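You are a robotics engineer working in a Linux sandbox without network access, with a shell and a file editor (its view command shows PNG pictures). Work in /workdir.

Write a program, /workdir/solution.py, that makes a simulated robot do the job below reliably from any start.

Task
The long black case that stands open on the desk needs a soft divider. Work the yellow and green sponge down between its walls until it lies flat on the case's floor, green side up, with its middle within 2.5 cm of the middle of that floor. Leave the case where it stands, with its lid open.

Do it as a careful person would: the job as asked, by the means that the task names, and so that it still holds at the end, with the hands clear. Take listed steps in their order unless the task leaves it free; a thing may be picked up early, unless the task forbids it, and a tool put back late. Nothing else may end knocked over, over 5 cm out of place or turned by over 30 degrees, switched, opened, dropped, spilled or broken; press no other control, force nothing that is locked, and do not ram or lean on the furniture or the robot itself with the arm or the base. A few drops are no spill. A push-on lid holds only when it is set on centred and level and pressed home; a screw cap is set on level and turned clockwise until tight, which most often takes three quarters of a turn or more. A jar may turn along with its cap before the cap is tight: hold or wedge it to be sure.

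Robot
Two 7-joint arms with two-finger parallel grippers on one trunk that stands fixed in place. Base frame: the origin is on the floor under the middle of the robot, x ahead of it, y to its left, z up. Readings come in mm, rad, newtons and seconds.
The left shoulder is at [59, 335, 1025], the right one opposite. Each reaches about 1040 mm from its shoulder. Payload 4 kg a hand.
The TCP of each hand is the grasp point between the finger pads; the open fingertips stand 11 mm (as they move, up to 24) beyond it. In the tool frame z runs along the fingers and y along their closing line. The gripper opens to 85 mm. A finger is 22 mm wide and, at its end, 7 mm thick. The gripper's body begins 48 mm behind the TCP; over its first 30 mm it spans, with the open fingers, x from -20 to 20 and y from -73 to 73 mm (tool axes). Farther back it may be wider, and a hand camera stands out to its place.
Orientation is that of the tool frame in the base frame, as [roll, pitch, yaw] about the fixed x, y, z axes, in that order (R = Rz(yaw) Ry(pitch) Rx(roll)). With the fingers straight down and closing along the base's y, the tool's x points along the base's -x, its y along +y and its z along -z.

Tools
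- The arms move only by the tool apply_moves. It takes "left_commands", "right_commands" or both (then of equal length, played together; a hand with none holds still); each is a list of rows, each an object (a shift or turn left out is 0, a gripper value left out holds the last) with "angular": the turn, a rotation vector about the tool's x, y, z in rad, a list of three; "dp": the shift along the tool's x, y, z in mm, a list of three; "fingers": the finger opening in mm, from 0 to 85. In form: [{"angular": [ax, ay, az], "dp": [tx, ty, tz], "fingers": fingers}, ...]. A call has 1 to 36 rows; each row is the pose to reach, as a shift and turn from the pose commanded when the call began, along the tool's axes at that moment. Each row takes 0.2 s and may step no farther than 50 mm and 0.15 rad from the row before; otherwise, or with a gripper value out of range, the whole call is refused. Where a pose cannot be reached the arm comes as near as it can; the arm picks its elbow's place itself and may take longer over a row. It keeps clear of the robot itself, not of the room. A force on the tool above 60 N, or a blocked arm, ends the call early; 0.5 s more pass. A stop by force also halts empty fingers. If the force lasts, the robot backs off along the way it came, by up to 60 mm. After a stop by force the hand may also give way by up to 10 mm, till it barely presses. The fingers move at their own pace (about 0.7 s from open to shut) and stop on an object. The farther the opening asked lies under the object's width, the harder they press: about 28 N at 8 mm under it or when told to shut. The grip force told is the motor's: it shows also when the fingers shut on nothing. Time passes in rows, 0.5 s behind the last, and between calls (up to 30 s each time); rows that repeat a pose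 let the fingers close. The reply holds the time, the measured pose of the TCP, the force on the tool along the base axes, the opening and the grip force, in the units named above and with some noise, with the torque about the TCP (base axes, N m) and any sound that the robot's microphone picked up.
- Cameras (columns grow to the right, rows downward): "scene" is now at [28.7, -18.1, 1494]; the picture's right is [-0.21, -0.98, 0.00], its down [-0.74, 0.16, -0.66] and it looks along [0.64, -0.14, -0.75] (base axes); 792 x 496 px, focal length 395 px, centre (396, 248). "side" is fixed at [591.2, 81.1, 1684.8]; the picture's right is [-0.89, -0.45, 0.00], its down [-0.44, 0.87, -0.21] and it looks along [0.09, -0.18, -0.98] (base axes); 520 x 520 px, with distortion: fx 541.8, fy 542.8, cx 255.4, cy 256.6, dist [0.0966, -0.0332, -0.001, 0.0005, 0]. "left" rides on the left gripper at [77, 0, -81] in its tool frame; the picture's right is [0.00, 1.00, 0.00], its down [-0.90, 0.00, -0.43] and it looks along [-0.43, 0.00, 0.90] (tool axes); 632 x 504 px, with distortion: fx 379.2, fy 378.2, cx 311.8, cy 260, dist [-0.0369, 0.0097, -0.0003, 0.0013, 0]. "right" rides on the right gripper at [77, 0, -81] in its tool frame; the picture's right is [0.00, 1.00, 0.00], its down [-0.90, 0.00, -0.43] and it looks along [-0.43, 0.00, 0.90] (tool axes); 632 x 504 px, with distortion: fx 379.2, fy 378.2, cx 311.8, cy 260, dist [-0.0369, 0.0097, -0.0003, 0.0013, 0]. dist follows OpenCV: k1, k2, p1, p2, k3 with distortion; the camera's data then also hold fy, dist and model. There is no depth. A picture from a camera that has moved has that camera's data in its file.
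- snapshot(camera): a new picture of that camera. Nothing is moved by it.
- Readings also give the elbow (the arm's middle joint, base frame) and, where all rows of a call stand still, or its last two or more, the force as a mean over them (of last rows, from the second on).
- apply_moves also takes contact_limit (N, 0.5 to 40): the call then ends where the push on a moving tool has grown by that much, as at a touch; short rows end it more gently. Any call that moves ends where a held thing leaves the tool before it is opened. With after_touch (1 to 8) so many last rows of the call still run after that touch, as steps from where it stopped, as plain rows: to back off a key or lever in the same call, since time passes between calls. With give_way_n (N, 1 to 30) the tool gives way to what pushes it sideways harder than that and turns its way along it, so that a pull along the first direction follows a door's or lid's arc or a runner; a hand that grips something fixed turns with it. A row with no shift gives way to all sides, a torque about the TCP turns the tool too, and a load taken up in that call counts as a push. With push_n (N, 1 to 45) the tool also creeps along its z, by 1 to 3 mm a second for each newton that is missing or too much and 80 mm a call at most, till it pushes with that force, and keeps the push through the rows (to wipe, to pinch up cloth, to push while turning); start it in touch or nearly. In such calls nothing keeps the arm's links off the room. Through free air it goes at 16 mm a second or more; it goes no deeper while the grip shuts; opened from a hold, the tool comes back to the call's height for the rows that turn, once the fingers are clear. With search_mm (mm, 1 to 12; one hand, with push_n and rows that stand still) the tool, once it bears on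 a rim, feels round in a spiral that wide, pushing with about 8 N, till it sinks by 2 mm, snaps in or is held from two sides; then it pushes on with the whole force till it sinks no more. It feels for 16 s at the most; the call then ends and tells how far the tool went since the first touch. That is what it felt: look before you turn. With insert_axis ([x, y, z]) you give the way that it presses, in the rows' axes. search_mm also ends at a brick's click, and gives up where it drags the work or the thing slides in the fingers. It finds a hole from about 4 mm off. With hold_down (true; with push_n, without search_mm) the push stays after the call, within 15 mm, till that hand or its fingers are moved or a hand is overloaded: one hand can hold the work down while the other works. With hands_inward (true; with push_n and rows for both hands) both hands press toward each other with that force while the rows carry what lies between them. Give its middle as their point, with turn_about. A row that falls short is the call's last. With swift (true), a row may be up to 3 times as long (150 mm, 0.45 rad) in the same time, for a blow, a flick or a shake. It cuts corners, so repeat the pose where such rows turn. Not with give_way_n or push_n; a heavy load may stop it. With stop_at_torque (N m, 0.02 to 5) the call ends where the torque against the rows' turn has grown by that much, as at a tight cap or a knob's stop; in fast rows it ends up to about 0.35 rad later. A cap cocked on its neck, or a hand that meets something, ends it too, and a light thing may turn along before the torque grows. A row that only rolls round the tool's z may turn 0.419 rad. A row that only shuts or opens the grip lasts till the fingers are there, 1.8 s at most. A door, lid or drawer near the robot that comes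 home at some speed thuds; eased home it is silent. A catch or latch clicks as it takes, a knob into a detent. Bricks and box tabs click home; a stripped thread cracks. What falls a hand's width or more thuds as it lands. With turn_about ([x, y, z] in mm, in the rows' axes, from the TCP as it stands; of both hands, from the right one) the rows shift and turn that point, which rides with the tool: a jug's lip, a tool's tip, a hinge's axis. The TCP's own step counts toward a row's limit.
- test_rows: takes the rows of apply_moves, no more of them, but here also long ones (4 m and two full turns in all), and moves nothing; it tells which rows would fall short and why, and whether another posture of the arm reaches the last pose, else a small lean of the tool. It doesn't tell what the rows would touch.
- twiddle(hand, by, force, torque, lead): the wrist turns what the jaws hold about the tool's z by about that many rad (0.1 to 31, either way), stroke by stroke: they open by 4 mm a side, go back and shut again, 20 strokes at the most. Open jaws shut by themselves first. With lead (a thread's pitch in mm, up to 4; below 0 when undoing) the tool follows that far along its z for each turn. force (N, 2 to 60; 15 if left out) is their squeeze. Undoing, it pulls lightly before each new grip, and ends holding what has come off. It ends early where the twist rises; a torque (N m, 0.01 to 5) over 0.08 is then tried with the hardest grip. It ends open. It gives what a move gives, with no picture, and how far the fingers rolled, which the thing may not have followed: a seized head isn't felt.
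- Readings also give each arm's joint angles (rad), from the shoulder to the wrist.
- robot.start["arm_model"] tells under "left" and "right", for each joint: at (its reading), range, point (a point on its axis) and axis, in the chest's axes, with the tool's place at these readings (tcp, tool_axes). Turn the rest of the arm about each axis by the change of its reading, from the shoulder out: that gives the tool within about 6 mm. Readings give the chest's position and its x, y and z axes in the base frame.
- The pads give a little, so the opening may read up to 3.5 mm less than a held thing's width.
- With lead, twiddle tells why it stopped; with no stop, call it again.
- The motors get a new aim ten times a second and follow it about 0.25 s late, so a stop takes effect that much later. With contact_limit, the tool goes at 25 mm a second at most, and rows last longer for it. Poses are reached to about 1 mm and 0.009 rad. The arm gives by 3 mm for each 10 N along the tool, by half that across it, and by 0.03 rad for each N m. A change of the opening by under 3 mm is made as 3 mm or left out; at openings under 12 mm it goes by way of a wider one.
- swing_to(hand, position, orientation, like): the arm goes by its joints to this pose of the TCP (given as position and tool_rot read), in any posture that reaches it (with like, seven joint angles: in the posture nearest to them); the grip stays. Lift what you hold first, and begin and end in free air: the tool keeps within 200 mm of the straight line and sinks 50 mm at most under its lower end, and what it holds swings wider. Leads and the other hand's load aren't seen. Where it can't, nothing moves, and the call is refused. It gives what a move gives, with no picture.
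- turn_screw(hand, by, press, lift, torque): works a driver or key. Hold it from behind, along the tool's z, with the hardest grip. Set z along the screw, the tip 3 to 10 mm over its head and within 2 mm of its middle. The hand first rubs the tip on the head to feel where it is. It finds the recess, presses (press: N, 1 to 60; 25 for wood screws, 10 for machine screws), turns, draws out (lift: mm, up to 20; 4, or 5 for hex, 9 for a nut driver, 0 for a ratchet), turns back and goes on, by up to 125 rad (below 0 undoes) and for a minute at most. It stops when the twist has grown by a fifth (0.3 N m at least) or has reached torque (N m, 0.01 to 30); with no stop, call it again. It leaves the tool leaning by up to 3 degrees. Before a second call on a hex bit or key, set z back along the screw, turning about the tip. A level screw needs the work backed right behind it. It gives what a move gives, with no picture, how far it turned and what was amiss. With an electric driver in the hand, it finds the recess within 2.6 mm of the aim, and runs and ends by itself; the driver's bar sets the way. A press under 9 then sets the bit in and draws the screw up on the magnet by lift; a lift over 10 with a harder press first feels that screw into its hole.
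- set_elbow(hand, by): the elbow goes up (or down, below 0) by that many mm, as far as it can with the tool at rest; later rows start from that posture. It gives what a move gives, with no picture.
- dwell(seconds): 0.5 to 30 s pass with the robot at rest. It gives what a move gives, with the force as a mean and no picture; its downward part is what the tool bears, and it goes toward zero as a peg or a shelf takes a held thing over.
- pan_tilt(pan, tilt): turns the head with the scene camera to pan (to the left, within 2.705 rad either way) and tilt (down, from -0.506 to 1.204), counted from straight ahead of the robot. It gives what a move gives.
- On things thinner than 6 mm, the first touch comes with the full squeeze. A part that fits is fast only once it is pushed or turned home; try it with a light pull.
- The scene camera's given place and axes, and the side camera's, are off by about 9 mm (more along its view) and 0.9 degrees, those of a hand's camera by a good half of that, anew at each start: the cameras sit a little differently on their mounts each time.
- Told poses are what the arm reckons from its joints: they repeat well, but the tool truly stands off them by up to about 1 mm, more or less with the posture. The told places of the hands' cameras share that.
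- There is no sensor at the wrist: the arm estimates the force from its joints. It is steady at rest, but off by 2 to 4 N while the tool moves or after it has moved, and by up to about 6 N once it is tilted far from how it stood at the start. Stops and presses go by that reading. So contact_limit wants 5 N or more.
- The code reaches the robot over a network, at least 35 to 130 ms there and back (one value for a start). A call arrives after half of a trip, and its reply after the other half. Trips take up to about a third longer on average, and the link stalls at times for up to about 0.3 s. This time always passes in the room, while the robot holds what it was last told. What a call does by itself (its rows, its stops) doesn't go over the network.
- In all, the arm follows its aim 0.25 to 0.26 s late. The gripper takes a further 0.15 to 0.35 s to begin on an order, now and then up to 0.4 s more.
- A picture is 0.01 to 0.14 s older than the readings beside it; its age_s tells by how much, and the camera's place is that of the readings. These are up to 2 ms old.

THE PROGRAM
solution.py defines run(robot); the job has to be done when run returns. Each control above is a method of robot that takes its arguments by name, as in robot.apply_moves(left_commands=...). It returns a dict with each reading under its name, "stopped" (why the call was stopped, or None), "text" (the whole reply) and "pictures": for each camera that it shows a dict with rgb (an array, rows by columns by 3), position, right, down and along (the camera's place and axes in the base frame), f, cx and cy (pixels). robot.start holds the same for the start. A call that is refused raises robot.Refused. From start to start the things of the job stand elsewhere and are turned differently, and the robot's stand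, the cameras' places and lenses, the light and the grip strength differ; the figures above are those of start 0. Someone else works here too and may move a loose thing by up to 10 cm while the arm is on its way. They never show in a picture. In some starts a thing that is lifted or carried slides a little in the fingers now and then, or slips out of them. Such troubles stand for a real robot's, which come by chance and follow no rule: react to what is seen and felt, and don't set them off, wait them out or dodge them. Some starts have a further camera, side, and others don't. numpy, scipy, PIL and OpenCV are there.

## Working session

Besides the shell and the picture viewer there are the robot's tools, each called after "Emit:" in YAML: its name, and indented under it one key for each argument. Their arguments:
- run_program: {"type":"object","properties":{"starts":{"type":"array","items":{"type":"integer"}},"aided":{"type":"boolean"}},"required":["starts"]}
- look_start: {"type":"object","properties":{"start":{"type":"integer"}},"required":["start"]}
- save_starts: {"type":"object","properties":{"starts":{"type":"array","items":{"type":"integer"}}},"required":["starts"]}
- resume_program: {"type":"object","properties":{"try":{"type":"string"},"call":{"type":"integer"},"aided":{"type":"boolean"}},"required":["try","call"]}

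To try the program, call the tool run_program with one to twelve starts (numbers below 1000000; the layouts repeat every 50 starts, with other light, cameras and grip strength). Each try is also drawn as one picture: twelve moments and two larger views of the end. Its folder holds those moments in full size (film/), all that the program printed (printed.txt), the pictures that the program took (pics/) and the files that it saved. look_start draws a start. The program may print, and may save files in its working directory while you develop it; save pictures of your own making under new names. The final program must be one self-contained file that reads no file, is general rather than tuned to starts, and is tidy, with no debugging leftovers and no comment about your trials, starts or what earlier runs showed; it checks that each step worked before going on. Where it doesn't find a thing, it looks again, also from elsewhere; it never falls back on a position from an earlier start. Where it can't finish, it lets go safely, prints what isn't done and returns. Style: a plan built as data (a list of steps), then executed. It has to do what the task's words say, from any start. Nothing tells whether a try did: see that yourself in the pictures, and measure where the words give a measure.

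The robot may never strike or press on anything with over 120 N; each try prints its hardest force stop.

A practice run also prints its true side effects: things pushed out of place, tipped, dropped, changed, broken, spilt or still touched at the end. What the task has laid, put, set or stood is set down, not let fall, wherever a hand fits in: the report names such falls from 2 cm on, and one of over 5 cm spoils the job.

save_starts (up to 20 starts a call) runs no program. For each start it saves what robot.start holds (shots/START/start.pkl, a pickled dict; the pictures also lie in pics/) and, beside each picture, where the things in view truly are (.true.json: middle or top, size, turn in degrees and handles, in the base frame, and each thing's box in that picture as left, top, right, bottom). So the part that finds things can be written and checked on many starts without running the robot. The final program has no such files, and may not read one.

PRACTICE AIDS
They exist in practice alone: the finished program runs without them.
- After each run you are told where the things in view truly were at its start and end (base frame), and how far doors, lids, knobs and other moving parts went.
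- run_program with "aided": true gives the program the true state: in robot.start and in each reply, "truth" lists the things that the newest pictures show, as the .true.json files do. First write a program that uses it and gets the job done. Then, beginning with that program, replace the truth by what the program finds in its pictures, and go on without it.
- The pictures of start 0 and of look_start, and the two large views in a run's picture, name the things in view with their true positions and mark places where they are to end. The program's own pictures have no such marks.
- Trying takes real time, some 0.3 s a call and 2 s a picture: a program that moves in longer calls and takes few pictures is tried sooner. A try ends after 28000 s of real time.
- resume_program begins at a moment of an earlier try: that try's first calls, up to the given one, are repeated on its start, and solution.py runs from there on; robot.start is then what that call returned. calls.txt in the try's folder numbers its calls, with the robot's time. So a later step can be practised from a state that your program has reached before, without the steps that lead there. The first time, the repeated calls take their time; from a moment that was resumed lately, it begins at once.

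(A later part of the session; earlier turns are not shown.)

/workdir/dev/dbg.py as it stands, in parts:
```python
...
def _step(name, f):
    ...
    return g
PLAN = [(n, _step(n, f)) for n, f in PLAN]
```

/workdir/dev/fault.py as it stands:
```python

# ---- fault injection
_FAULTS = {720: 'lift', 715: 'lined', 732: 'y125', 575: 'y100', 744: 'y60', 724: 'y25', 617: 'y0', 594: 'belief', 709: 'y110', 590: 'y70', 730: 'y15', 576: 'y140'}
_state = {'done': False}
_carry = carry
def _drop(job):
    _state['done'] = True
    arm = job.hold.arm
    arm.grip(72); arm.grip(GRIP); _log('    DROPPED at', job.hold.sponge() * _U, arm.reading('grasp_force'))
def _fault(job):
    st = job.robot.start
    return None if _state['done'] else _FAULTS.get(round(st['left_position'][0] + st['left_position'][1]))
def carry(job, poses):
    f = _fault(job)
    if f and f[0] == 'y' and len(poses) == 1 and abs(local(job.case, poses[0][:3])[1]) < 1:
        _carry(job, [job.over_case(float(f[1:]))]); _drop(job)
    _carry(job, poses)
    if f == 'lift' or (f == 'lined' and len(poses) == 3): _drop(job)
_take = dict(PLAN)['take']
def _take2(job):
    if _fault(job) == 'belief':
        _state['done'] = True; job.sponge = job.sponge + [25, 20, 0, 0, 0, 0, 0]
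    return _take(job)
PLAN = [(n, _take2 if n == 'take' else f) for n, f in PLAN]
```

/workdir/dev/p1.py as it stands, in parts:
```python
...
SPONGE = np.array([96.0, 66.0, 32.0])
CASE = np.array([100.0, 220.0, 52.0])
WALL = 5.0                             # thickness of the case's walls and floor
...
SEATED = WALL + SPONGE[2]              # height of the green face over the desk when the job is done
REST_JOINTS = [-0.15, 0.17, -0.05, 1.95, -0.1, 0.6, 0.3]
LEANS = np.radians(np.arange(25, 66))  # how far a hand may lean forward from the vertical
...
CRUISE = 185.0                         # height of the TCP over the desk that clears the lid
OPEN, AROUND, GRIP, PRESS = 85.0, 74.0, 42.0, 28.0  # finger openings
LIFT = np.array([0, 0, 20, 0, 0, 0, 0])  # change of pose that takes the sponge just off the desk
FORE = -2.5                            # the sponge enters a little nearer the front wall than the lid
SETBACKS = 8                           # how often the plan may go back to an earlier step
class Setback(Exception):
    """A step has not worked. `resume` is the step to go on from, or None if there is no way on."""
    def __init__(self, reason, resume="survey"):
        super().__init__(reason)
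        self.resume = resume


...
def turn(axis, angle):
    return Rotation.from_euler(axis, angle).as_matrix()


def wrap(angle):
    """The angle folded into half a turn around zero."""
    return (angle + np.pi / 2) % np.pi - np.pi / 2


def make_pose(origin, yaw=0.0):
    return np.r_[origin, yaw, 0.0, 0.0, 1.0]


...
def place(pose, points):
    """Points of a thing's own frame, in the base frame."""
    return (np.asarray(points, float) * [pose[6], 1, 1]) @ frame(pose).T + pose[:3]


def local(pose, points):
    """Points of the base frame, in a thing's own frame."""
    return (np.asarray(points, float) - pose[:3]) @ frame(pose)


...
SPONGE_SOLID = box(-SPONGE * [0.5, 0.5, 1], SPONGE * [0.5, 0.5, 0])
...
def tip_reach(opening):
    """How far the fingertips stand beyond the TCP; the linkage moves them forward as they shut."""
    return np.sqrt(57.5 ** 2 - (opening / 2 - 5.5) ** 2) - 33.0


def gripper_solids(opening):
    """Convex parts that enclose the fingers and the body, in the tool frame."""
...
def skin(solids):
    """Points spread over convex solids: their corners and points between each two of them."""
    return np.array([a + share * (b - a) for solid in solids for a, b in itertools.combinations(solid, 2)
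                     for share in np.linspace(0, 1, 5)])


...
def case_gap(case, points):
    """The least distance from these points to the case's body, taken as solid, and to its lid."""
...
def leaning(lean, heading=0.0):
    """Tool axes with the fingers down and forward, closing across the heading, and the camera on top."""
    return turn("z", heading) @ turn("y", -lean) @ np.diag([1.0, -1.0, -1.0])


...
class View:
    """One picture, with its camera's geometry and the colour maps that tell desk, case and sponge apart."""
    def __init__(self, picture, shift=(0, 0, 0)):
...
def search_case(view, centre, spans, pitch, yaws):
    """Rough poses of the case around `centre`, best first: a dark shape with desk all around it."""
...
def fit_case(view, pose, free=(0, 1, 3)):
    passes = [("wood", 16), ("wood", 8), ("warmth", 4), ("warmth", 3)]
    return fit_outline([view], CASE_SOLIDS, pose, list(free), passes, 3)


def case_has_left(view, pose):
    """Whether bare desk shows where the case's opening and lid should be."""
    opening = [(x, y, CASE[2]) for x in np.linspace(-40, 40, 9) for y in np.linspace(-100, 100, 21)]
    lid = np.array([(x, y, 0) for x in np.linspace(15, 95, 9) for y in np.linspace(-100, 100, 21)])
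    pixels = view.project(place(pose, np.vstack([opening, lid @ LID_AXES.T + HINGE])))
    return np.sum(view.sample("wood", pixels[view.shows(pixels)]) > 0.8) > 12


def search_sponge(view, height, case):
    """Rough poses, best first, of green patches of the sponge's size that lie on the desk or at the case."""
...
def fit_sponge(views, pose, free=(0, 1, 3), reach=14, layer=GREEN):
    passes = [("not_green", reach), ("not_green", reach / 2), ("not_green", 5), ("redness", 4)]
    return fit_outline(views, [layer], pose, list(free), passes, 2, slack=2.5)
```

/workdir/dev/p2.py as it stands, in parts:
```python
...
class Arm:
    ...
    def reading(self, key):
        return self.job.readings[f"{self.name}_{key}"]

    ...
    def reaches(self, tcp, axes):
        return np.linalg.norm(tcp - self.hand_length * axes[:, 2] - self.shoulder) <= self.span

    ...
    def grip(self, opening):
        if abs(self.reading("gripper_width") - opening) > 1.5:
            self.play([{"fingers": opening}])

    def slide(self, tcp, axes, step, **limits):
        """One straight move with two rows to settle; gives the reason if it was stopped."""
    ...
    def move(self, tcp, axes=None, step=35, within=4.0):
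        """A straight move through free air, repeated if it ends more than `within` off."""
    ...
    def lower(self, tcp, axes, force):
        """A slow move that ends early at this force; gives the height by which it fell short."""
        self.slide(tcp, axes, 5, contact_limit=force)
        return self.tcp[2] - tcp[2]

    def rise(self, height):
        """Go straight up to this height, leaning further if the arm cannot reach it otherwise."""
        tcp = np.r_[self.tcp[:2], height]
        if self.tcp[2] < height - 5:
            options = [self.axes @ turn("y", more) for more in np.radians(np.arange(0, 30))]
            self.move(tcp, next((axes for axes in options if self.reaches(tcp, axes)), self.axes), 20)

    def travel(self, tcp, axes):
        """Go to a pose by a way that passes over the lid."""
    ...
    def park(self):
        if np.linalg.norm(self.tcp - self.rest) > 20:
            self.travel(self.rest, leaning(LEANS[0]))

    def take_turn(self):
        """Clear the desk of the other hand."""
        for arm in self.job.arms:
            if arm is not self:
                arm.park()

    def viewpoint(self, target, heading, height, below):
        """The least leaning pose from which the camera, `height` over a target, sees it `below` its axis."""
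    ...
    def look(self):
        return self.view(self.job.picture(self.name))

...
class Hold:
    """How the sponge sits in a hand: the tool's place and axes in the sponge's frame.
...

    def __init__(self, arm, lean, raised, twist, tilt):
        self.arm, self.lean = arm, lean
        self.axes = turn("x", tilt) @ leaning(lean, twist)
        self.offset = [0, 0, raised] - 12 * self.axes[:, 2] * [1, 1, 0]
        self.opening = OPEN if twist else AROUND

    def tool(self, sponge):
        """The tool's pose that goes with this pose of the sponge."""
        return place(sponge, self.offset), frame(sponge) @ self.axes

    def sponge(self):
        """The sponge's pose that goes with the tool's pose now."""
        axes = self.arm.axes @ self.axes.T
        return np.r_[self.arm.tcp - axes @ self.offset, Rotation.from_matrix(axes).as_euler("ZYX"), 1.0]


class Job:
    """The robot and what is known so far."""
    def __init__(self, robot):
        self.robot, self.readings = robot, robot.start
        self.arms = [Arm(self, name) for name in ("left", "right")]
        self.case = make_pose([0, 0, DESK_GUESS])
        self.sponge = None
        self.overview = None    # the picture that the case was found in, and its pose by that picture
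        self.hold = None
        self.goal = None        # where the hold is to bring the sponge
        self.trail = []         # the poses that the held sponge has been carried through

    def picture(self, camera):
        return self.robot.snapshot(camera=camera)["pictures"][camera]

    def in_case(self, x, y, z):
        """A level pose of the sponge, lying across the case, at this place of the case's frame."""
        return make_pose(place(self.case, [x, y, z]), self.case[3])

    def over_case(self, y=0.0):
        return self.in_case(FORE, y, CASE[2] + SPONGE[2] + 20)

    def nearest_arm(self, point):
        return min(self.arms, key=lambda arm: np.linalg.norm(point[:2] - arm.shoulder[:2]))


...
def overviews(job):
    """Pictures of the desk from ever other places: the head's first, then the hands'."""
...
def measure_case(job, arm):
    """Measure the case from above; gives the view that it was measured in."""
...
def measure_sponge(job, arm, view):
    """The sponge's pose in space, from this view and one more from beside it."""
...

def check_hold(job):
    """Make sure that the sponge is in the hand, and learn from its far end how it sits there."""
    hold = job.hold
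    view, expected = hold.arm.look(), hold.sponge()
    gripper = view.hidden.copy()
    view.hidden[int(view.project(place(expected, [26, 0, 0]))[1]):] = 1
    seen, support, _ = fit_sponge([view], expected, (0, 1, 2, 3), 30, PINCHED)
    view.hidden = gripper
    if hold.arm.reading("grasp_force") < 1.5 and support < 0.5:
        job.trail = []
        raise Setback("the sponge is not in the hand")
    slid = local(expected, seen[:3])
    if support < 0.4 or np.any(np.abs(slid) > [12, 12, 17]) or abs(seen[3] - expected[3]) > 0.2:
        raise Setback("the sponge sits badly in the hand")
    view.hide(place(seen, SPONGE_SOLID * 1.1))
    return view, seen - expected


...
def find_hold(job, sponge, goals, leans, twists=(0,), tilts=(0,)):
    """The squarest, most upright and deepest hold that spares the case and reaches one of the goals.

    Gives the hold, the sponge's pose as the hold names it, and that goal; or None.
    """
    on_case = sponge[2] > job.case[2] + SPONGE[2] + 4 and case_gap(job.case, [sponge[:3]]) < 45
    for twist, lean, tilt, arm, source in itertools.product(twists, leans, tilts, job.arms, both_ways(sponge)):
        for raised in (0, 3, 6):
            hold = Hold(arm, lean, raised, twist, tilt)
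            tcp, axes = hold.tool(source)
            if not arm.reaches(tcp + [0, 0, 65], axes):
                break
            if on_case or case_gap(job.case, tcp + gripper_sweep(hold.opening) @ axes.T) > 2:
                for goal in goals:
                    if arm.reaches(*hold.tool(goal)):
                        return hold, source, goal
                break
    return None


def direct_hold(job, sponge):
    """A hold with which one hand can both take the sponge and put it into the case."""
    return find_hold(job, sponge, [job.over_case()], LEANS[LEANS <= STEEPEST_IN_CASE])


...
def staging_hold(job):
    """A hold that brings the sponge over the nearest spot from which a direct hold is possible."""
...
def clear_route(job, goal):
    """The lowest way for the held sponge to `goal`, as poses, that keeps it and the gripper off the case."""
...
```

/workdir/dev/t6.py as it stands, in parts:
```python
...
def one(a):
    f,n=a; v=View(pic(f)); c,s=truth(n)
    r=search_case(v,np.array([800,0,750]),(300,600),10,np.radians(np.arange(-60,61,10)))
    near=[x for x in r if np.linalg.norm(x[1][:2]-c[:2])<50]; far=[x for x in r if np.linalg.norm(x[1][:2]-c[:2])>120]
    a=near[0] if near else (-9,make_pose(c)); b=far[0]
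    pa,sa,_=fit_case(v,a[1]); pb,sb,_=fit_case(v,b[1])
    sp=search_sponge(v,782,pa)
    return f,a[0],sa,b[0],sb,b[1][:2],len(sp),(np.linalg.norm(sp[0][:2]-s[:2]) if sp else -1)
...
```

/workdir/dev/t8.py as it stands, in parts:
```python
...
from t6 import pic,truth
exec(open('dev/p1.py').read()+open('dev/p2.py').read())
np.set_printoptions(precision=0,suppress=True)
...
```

View /tmp/m.png

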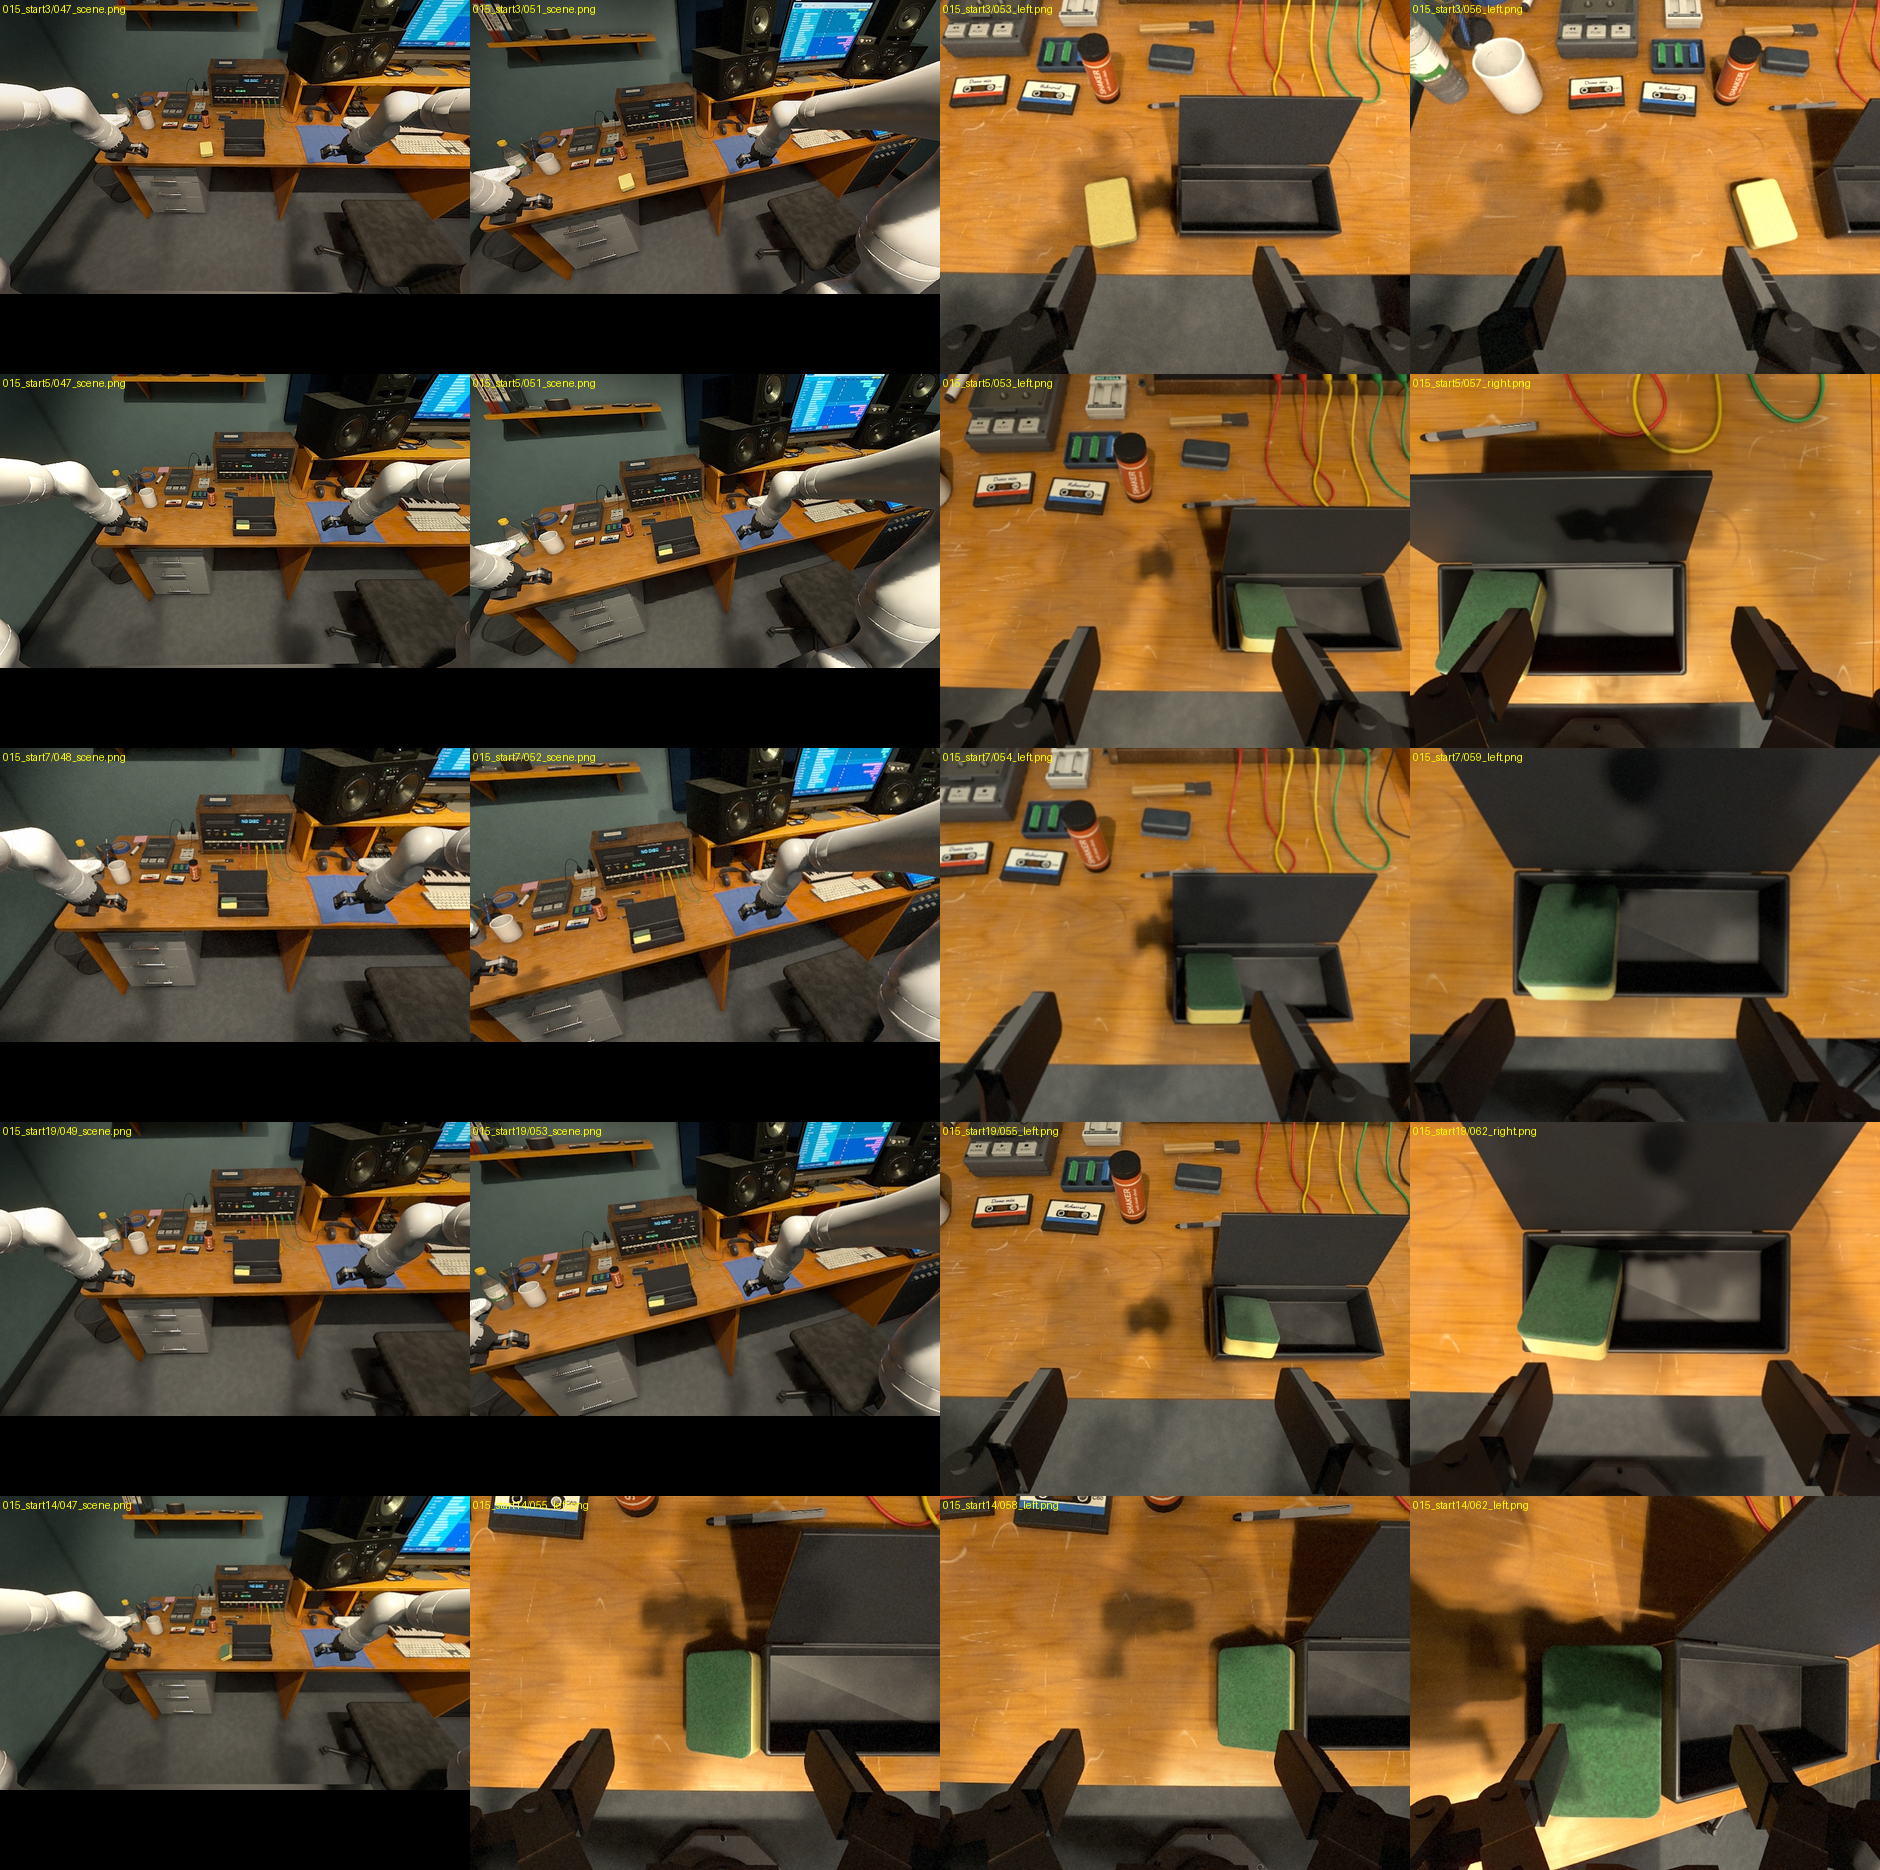

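```bash
cd /workdir; cp dev/p2.py dev/p2_old.py; python - <<'EOF'
p1=open('dev/p1.py').read(); p2=open('dev/p2.py').read()
def rep(s,a,b):
    assert s.count(a)==1,(s.count(a),a); return s.replace(a,b)
p2=rep(p2,'''        self.goal = None        # where the hold is to bring the sponge
''','')
p2=rep(p2,'def __init__(self, arm, lean, raised, twist, tilt):','def __init__(self, arm, lean, raised, twist=0.0, tilt=0.0):')
p2=rep(p2,'tcp + [0, 0, 65], axes','tcp + [0, 0, 75], axes')
p2=rep(p2,'''    def nearest_arm(self, point):''','''    def upright_reach(self, arm, point):
        """The least lean with which this arm gets its TCP to a point."""
        return next((lean for lean in LEANS if arm.reaches(point, leaning(lean, self.case[3]))), LEANS[-1])

    def nearest_arm(self, point):''')
a=p2.index('def carry(job'); head=p2[:a]
tail='''# ---------------------------------------------------------------- handling

def grasp(job, hold, source):
    """Grip the sponge by its long sides, watching it on the way down, and lift it a little."""
    arm = hold.arm
    if arm.mount is None:
        measure_case(job, arm)
    arm.take_turn()
    tcp, axes = hold.tool(source)
    arm.travel(tcp + [0, 0, 45], axes)
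    arm.grip(hold.opening)
    source = source + track_sponge(job, arm, 10)
    if arm.lower(*hold.tool(source), 10) > 5:
        raise Setback("the fingers met something on their way down")
    source = source + track_sponge(job, arm, 4)
    job.hold = hold
    arm.grip(GRIP)
    carry(job, [source + LIFT])
    job.trail = [source]
    check_hold(job)


def carry(job, poses):
    for pose in poses:
        tcp, axes = job.hold.tool(pose)
        if np.linalg.norm(tcp - job.hold.arm.tcp) > 1.5 or np.abs(axes - job.hold.arm.axes).max() > 0.02:
            job.trail.append(job.hold.sponge())
            job.hold.arm.move(tcp, axes, step=20, within=1.5)


def let_go(job):
    """Put a held sponge down where its trail begins, going back a little above it; open the hand and take it up."""
    if job.hold is None:
        return
    hold, trail = job.hold, job.trail
    job.hold, job.trail = None, []
    if trail and hold.arm.reading("grasp_force") >= 1.0:
        for pose in [hold.sponge()] + trail[:0:-1] if len(trail) > 1 else []:
            hold.arm.slide(*hold.tool(pose + LIFT), 20)
        hold.arm.lower(*hold.tool(trail[0]), 10)
    hold.arm.grip(hold.opening)
    hold.arm.rise(job.case[2] + CRUISE)


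def press_end(job, arm, end):
    """Press one end of the sponge (-1 front, 1 back) onto the floor with both fingertips."""
    lean = job.upright_reach(arm, place(job.case, [25, 0, CASE[2] + 75]))
    axes = leaning(lean, job.case[3])
    edge = axes @ [-11, 0, tip_reach(PRESS) - 1]
    inside, depth = CASE[0] / 2 - WALL - 4.5, SEATED - 10
    x = inside - 22 * np.cos(lean) if end > 0 else (CASE[2] - depth) * np.tan(lean) - inside
    y = local(job.case, job.sponge[:3])[1]
    arm.move(place(job.case, [x, y, CASE[2] + 45]) - edge, axes)
    track_case(job, arm.look())
    arm.move(place(job.case, [x, y, CASE[2] + 28]) - edge, axes, within=1.5)
    arm.lower(place(job.case, [x, y, depth]) - edge, axes, 14)
    arm.move(arm.tcp + [0, 0, 55], axes, step=12)


# ---------------------------------------------------------------- how things stand

def always(job):
    return True


def is_held(job):
    return job.hold is not None


def is_outside(job):
    """Whether the sponge does not yet reach down crosswise between the walls."""
    x, y, z = local(job.case, job.sponge[:3])
    return abs(x) > 15 or abs(y) > 85 or z > CASE[2] + 22 or abs(wrap(job.sponge[3] - job.case[3])) > 0.4


def is_awkward(job):
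    return is_outside(job) and not direct_hold(job, job.sponge)


def is_off_centre(job):
    return abs(local(job.case, job.sponge[:3])[1]) > 17


# ---------------------------------------------------------------- the steps

def ready(job):
    """Bring both hands to the sides, out of the head's view, with their cameras on top."""
    orientation = Rotation.from_matrix(leaning(LEANS[0])).as_euler("xyz").tolist()
    for arm in job.arms:
        try:
            job.readings = job.robot.swing_to(hand=arm.name, position=arm.rest.tolist(),
                                              orientation=orientation, like=REST_JOINTS)
        except job.robot.Refused as refusal:
            arm.slide(arm.rest, arm.axes @ turn("z", -np.sign(arm.reading("joint angles")[-1])), 35)
            raise Setback(f"the {arm.name} hand could not swing round: {refusal}", "ready")
        if np.linalg.norm(arm.tcp - arm.rest) > 20:
            raise Setback(f"the {arm.name} hand did not get ready", "ready")


def survey(job):
    """Find the case and the sponge roughly."""
    withdraw(job)
    job.overview = None
    for view in overviews(job):
        if job.overview is None:
            yaws = np.radians(np.arange(-60, 61, 10))
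            score, rough = search_case(view, np.array([800, 0, job.case[2]]), (300, 600), 10, yaws)[0]
            if score < 0.55:
                continue
            job.case = fit_case(view, rough)[0]
            job.overview = view, job.case
        found = search_sponge(view, job.case[2] + SPONGE[2], job.case)
        if found:
            job.sponge = found[0]
            return
    missing = "the sponge's green side" if job.overview else "the case"
    raise Setback(f"{missing} is nowhere to be seen", None)


def measure(job):
    """Measure both things from above, with the hand that is likely to take the sponge."""
    direct = direct_hold(job, make_pose(job.sponge[:3], job.case[3]))
    arm = direct[0].arm if direct else job.nearest_arm(job.sponge)
    measure_case(job, arm)
    for _ in range(3):
        arm.take_turn()
        arm.travel(*arm.viewpoint(job.sponge[:3], 0.0, 260, np.radians(3)))
        view = arm.look()
        found = search_sponge(view, job.case[2] + SPONGE[2], job.case)
        if not found:
            break
        pose, support, _ = fit_sponge([view], found[0])
        moved, job.sponge = np.linalg.norm(pose[:2] - job.sponge[:2]), pose
        if moved < 45:
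            if support < 0.75 or case_gap(job.case, place(pose, skin([SPONGE_SOLID * 0.9]))) == 0:
                job.sponge = measure_sponge(job, arm, view)
            return
        arm = job.nearest_arm(job.sponge)
    raise Setback("the sponge is not where it was seen")


def restage(job):
    """Move the sponge to a spot beside the case from which one hand can put it in."""
    hold, source, goal = staging_hold(job)
    grasp(job, hold, source)
    carry(job, clear_route(job, goal))
    check_hold(job)
    job.sponge = goal - LIFT
    job.trail = [job.sponge]
    let_go(job)
    measure(job)


def take(job):
    """Pick the sponge up in the hold with which it will go into the case."""
    direct = direct_hold(job, job.sponge)
    if not direct:
        raise Setback("the sponge still lies awkwardly", "restage")
    grasp(job, *direct[:2])


def bring(job):
    """Lift the sponge, draw it back from the lid, and carry it along the case to the middle."""
    x, y, _ = local(job.case, job.hold.sponge()[:3])
    carry(job, clear_route(job, job.over_case(min(x, FORE), y)))
    view, _ = check_hold(job)
    head, (overview, case) = View(job.picture("scene")), job.overview
    same_gaze = np.allclose(head.axes, overview.axes, atol=0.01)
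    if case_has_left(view, job.case) or (same_gaze and case_has_left(head, case)):
        raise Setback("the case has moved")
    carry(job, [job.over_case()])


def wedge(job):
    """Centre the sponge between the walls, push it down till its middle is on the floor, and let go."""
    hold, arm = job.hold, job.hold.arm
    for _ in range(3):
        view, slid = check_hold(job)
        track_case(job, view)
        if case_has_left(view, job.case):
            raise Setback("the case has moved")
        slid[2] = 0
        error = job.over_case() - slid - hold.sponge()
        carry(job, [job.over_case() - slid])
        if np.linalg.norm(error[:2]) < 4:
            break
    job.sponge = job.in_case(FORE, 0, SEATED)
    tcp, axes = hold.tool(job.sponge - slid)
    knuckle = (gripper_solids(GRIP)[0] @ axes.T)[:, 2].min()
    tcp[2] = max(tcp[2], job.case[2] + CASE[2] + 5 - knuckle)
    short = arm.lower(tcp, axes, 20)
    job.trail = []
    let_go(job)
    if short > 12:
        raise Setback("the sponge would not go down between the walls")


def shift(job):
    """Pinch a sponge that slants into the case by its high end, and slide it along to the middle."""
    high = max(place(job.sponge, [(-32, 0, 0), (32, 0, 0)]), key=lambda point: point[2])
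    x, y, z = local(job.case, high)
    raised = max(0, CASE[2] + 27 - z)
    if raised > 12:
        raise Setback("the sponge sits too deep to be slid along", None)
    arm = job.nearest_arm(high)
    arm.take_turn()
    source, goal = make_pose(high, job.sponge[3]), job.in_case(x, 0, z)
    hold = Hold(arm, max(job.upright_reach(arm, pose[:3] + [0, 0, 60]) for pose in (source, goal)), raised)
    arm.travel(*hold.tool(source + 2 * LIFT))
    arm.grip(OPEN)
    if arm.lower(*hold.tool(source), 10) > 5:
        raise Setback("the fingers met something on their way down")
    job.hold = hold
    arm.grip(GRIP)
    for pose in (source + LIFT / 3, goal + LIFT / 3, goal):
        arm.move(*hold.tool(pose), step=8)
    let_go(job)


def press(job):
    """Press the sponge's ends down in turn till the camera shows it flat on the floor."""
    arm = job.nearest_arm(job.case)
    for rounds in range(6):
        job.sponge = measure_sponge(job, arm, measure_case(job, arm))
        if is_outside(job) or is_off_centre(job):
            raise Setback("the sponge does not lie across the case's middle", "restage")
        heights = local(job.case, place(job.sponge, SPONGE_SOLID[1::2]))[:, 2] - SEATED
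        if rounds and heights.max() < 4:
            off = np.linalg.norm(local(job.case, job.sponge[:3])[:2])
            print(f"The sponge lies flat across the case, {off:.0f} mm from the middle of its floor.")
            return
        arm.grip(PRESS)
        for end in (-1, 1, -1, 1):
            press_end(job, arm, end)
    raise Setback("the sponge was not seen to stay down", None)


def withdraw(job):
    """Take both hands back to the sides."""
    for arm in job.arms:
        arm.park()


# (name, what to do, when it is needed)
PLAN = [
    ("ready", ready, always),
    ("survey", survey, always),
    ("measure", measure, always),
    ("restage", restage, is_awkward),
    ("take", take, is_outside),
    ("bring", bring, is_held),
    ("wedge", wedge, is_held),
    ("shift", shift, is_off_centre),
    ("press", press, always),
    ("withdraw", withdraw, always),
]


def attempt(step, job):
    """Run a step; gives its Setback, if it had one."""
    try:
        step(job)
    except Setback as setback:
        return setback
    except job.robot.Refused as refusal:
        return Setback(f"a call was refused: {refusal}")
    return None


def run(robot):
    job = Job(robot)
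    names = [name for name, _, _ in PLAN]
    index = setbacks = 0
    while index < len(PLAN):
        name, step, needed = PLAN[index]
        setback = attempt(step, job) if needed(job) else None
        if setback is None:
            index += 1
            continue
        print(f"{name}: {setback}")
        setbacks += 1
        attempt(let_go, job)
        if setback.resume is None or setbacks > SETBACKS:
            attempt(withdraw, job)
            print(f"Not done: the job stopped at the step '{name}', with the hands let go.")
            return
        index = names.index(setback.resume)
'''
head=rep(head,'''    def over_case(self, y=0.0):
        return self.in_case(FORE, y,''','''    def over_case(self, x=FORE, y=0.0):
        return self.in_case(x, y,''')
head=rep(head,'''def check_hold(job):''','''def track_sponge(job, arm, allowed):
    """Look again at a sponge that should lie as it did; gives the small change of its pose."""
    seen, support, _ = fit_sponge([arm.look()], job.sponge)
    if support < 0.5 or np.linalg.norm(seen[:2] - job.sponge[:2]) > allowed:
        raise Setback("the sponge has moved")
    change, job.sponge = seen - job.sponge, seen
    return change


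def track_case(job, view):
    """Follow the small shifts that touches give the light case."""
    pose, support, _ = fit_case(view, job.case)
    if support < 0.4:
        raise Setback("the case has moved")
    job.case = pose


def check_hold(job):''')
open('dev/p2.py','w').write(head+tail)
d=open('dev/dbg.py').read()
d=d.replace('PLAN = [(n, _step(n, f)) for n, f in PLAN]','PLAN = [(n, _step(n, f), c) for n, f, c in PLAN]'); open('dev/dbg.py','w').write(d)
d=open('dev/fault.py').read()
d=d.replace("PLAN = [(n, _take2 if n == 'take' else f) for n, f in PLAN]","PLAN = [(n, _take2 if n == 'take' else f, c) for n, f, c in PLAN]"); open('dev/fault.py','w').write(d)
EOF
cat dev/p1.py dev/p2.py dev/dbg.py dev/fault.py > solution.py; python -c "import solution"; python -m pyflakes solution.py 2>/dev/null; python dev/t8.py | head -11
```

```text
010_start18 [ 850. -100.  750.] l25/+0>200
  dx -48 yaw   0 l61t/+0>200 l31t/+0>200 l25/+0>200  R30+0       R30+0       R32+0       R35+0       R39+0       L44+0       L44+0       1.5s
  dx   0 yaw   0 ---         ---         l25/+0>200  l25/+0>200  l25+3>200   R41+0       L44+0       L44+0       L44+0       L44+0       1.8s
  dx  48 yaw   0 ---         ---         l31/+0>200  l31/+0>200  l31/+0>200  L44+0       L44+0       L44+0       L44+0       L44+0       1.5s
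  dx  90 yaw   0 ---         ---         l39t/+0>200 l37t/+0>200 l41/+6>200  L44+0       L44+0       L44+0       L44+0       L44+0       1.4s
  dx   0 yaw  30 ---         ---         ---         l25/+0>200  l25/+0>200  R35+6       R37+0       R40+0       L44+0       L44+0       1.8s
  dx   0 yaw -30 l39t/+0>200 L46+0       L44+0       L44+0       L44+0       L44+0       L44+0       L44+0       L44+0       L44+0       0.5s
  dx   0 yaw  60 ---         r33/+6>200  r33/+0>200  r33/+0>200  r35/+0>200  r35/+0>200  R46+0       r41/+0>235  r45/+0>235  l25/+0>235  1.7s
  dx   0 yaw -60 L44+0       L44+0       L44+0       L44+0       L44+0       L44+0       L44+0       L44+0       L44+0       L44+0       0.1s
  dx   0 yaw  90 l27t/+0>200 l27t/+0>200 l25t/+0>200 l25t/+0>200 l25t/+0>200 l25t/+0>200 l25t/+0>235 l25t/+0>235 l25t/+0>235 l25t/+0>235 1.8s
010_start10 [ 850. -150.  750.] R40+0Traceback (most recent call last):
  File "<string>", line 1, in <module>
    import solution
  File "/workdir/solution.py", line 1009, in <module>
    _take = dict(PLAN)['take']
            ~~~~^^^^^^
ValueError: dictionary update sequence element #0 has length 3; 2 is required
```

Emit:
run_program:
  starts: [0,5,7,9,19,1]
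  aided: true

```text
start 0: the program crashed; ended at 0 s after 0 calls; force stops 0; side effects: none; picture: runs/016_start0/film.png
truly, at the start (base frame, mm): sponge middle [848.0, 89.0, 766.0]; microphone case inside top [800.0, -100.0, 755.0], turned -90.0 degrees; microphone case middle [800.0, -100.0, 776.0], turned -90.0 degrees
truly, at the end (base frame, mm): sponge middle [848.0, 89.0, 766.0]; microphone case inside top [800.0, -100.0, 755.0], turned -90.0 degrees; microphone case middle [800.0, -100.0, 776.0], turned -90.0 degrees
Traceback (most recent call last):
  File "solution.py", line 1009, in <module>
    _take = dict(PLAN)['take']
            ~~~~^^^^^^
ValueError: dictionary update sequence element #0 has length 3; 2 is required

start 5: the program crashed; ended at 0 s after 0 calls; force stops 0; side effects: none; picture: runs/016_start5/film.png
truly, at the start (base frame, mm): sponge middle [779.0, 96.0, 766.0]; microphone case inside top [750.0, -100.0, 755.0], turned -90.0 degrees; microphone case middle [750.0, -100.0, 776.0], turned -90.0 degrees; microphone case lid middle [825.0, -100.0, 848.0], turned to 115.0 degrees (shut 0.0, open 115.0)
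truly, at the end (base frame, mm): sponge middle [779.0, 96.0, 766.0]; microphone case inside top [750.0, -100.0, 755.0], turned -90.0 degrees; microphone case middle [750.0, -100.0, 776.0], turned -90.0 degrees; microphone case lid middle [825.0, -100.0, 848.0], turned to 115.0 degrees (shut 0.0, open 115.0)
truly, parts that move: microphone case lid turns from 0 (shut) to 115 (open) degrees: 115 at the start, 115 to 115 on the way, 115 at the end
Traceback (most recent call last):
  File "solution.py", line 1009, in <module>
    _take = dict(PLAN)['take']
            ~~~~^^^^^^
ValueError: dictionary update sequence element #0 has length 3; 2 is required

start 7: the program crashed; ended at 0 s after 0 calls; force stops 0; side effects: none; picture: runs/016_start7/film.png
truly, at the start (base frame, mm): sponge middle [738.0, 208.0, 766.0]; microphone case inside top [750.0, -50.0, 755.0], turned -90.0 degrees; microphone case middle [750.0, -50.0, 776.0], turned -90.0 degrees; microphone case lid middle [825.0, -50.0, 848.0], turned to 115.0 degrees (shut 0.0, open 115.0)
truly, at the end (base frame, mm): sponge middle [738.0, 208.0, 766.0]; microphone case inside top [750.0, -50.0, 755.0], turned -90.0 degrees; microphone case middle [750.0, -50.0, 776.0], turned -90.0 degrees; microphone case lid middle [825.0, -50.0, 848.0], turned to 115.0 degrees (shut 0.0, open 115.0)
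truly, parts that move: microphone case lid turns from 0 (shut) to 115 (open) degrees: 115 at the start, 115 to 115 on the way, 115 at the end
Traceback (most recent call last):
  File "solution.py", line 1009, in <module>
    _take = dict(PLAN)['take']
            ~~~~^^^^^^
ValueError: dictionary update sequence element #0 has length 3; 2 is required

start 9: the program crashed; ended at 0 s after 0 calls; force stops 0; side effects: none; picture: runs/016_start9/film.png
truly, at the start (base frame, mm): sponge middle [728.0, 130.0, 766.0]; microphone case inside top [750.0, -50.0, 755.0], turned -90.0 degrees; microphone case middle [750.0, -50.0, 776.0], turned -90.0 degrees; microphone case lid middle [825.0, -50.0, 848.0], turned to 115.0 degrees (shut 0.0, open 115.0)
truly, at the end (base frame, mm): sponge middle [728.0, 130.0, 766.0]; microphone case inside top [750.0, -50.0, 755.0], turned -90.0 degrees; microphone case middle [750.0, -50.0, 776.0], turned -90.0 degrees; microphone case lid middle [825.0, -50.0, 848.0], turned to 115.0 degrees (shut 0.0, open 115.0)
truly, parts that move: microphone case lid turns from 0 (shut) to 115 (open) degrees: 115 at the start, 115 to 115 on the way, 115 at the end
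Traceback (most recent call last):
  File "solution.py", line 1009, in <module>
    _take = dict(PLAN)['take']
            ~~~~^^^^^^
ValueError: dictionary update sequence element #0 has length 3; 2 is required

start 19: the program crashed; ended at 0 s after 0 calls; force stops 0; side effects: none; picture: runs/016_start19/film.png
truly, at the start (base frame, mm): sponge middle [765.0, 123.0, 766.0]; microphone case inside top [800.0, -100.0, 755.0], turned -90.0 degrees; microphone case middle [800.0, -100.0, 776.0], turned -90.0 degrees; microphone case lid middle [875.0, -100.0, 848.0], turned to 115.0 degrees (shut 0.0, open 115.0)
truly, at the end (base frame, mm): sponge middle [765.0, 123.0, 766.0]; microphone case inside top [800.0, -100.0, 755.0], turned -90.0 degrees; microphone case middle [800.0, -100.0, 776.0], turned -90.0 degrees; microphone case lid middle [875.0, -100.0, 848.0], turned to 115.0 degrees (shut 0.0, open 115.0)
truly, parts that move: microphone case lid turns from 0 (shut) to 115 (open) degrees: 115 at the start, 115 to 115 on the way, 115 at the end
Traceback (most recent call last):
  File "solution.py", line 1009, in <module>
    _take = dict(PLAN)['take']
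            ~~~~^^^^^^
ValueError: dictionary update sequence element #0 has length 3; 2 is required

start 1: the program crashed; ended at 0 s after 0 calls; force stops 0; side effects: none; picture: runs/016_start1/film.png
truly, at the start (base frame, mm): sponge middle [802.0, 162.0, 766.0]; microphone case inside top [850.0, -100.0, 755.0], turned -90.0 degrees
truly, at the end (base frame, mm): sponge middle [802.0, 162.0, 766.0]; microphone case inside top [850.0, -100.0, 755.0], turned -90.0 degrees
Traceback (most recent call last):
  File "solution.py", line 1009, in <module>
    _take = dict(PLAN)['take']
            ~~~~^^^^^^
ValueError: dictionary update sequence element #0 has length 3; 2 is required
```

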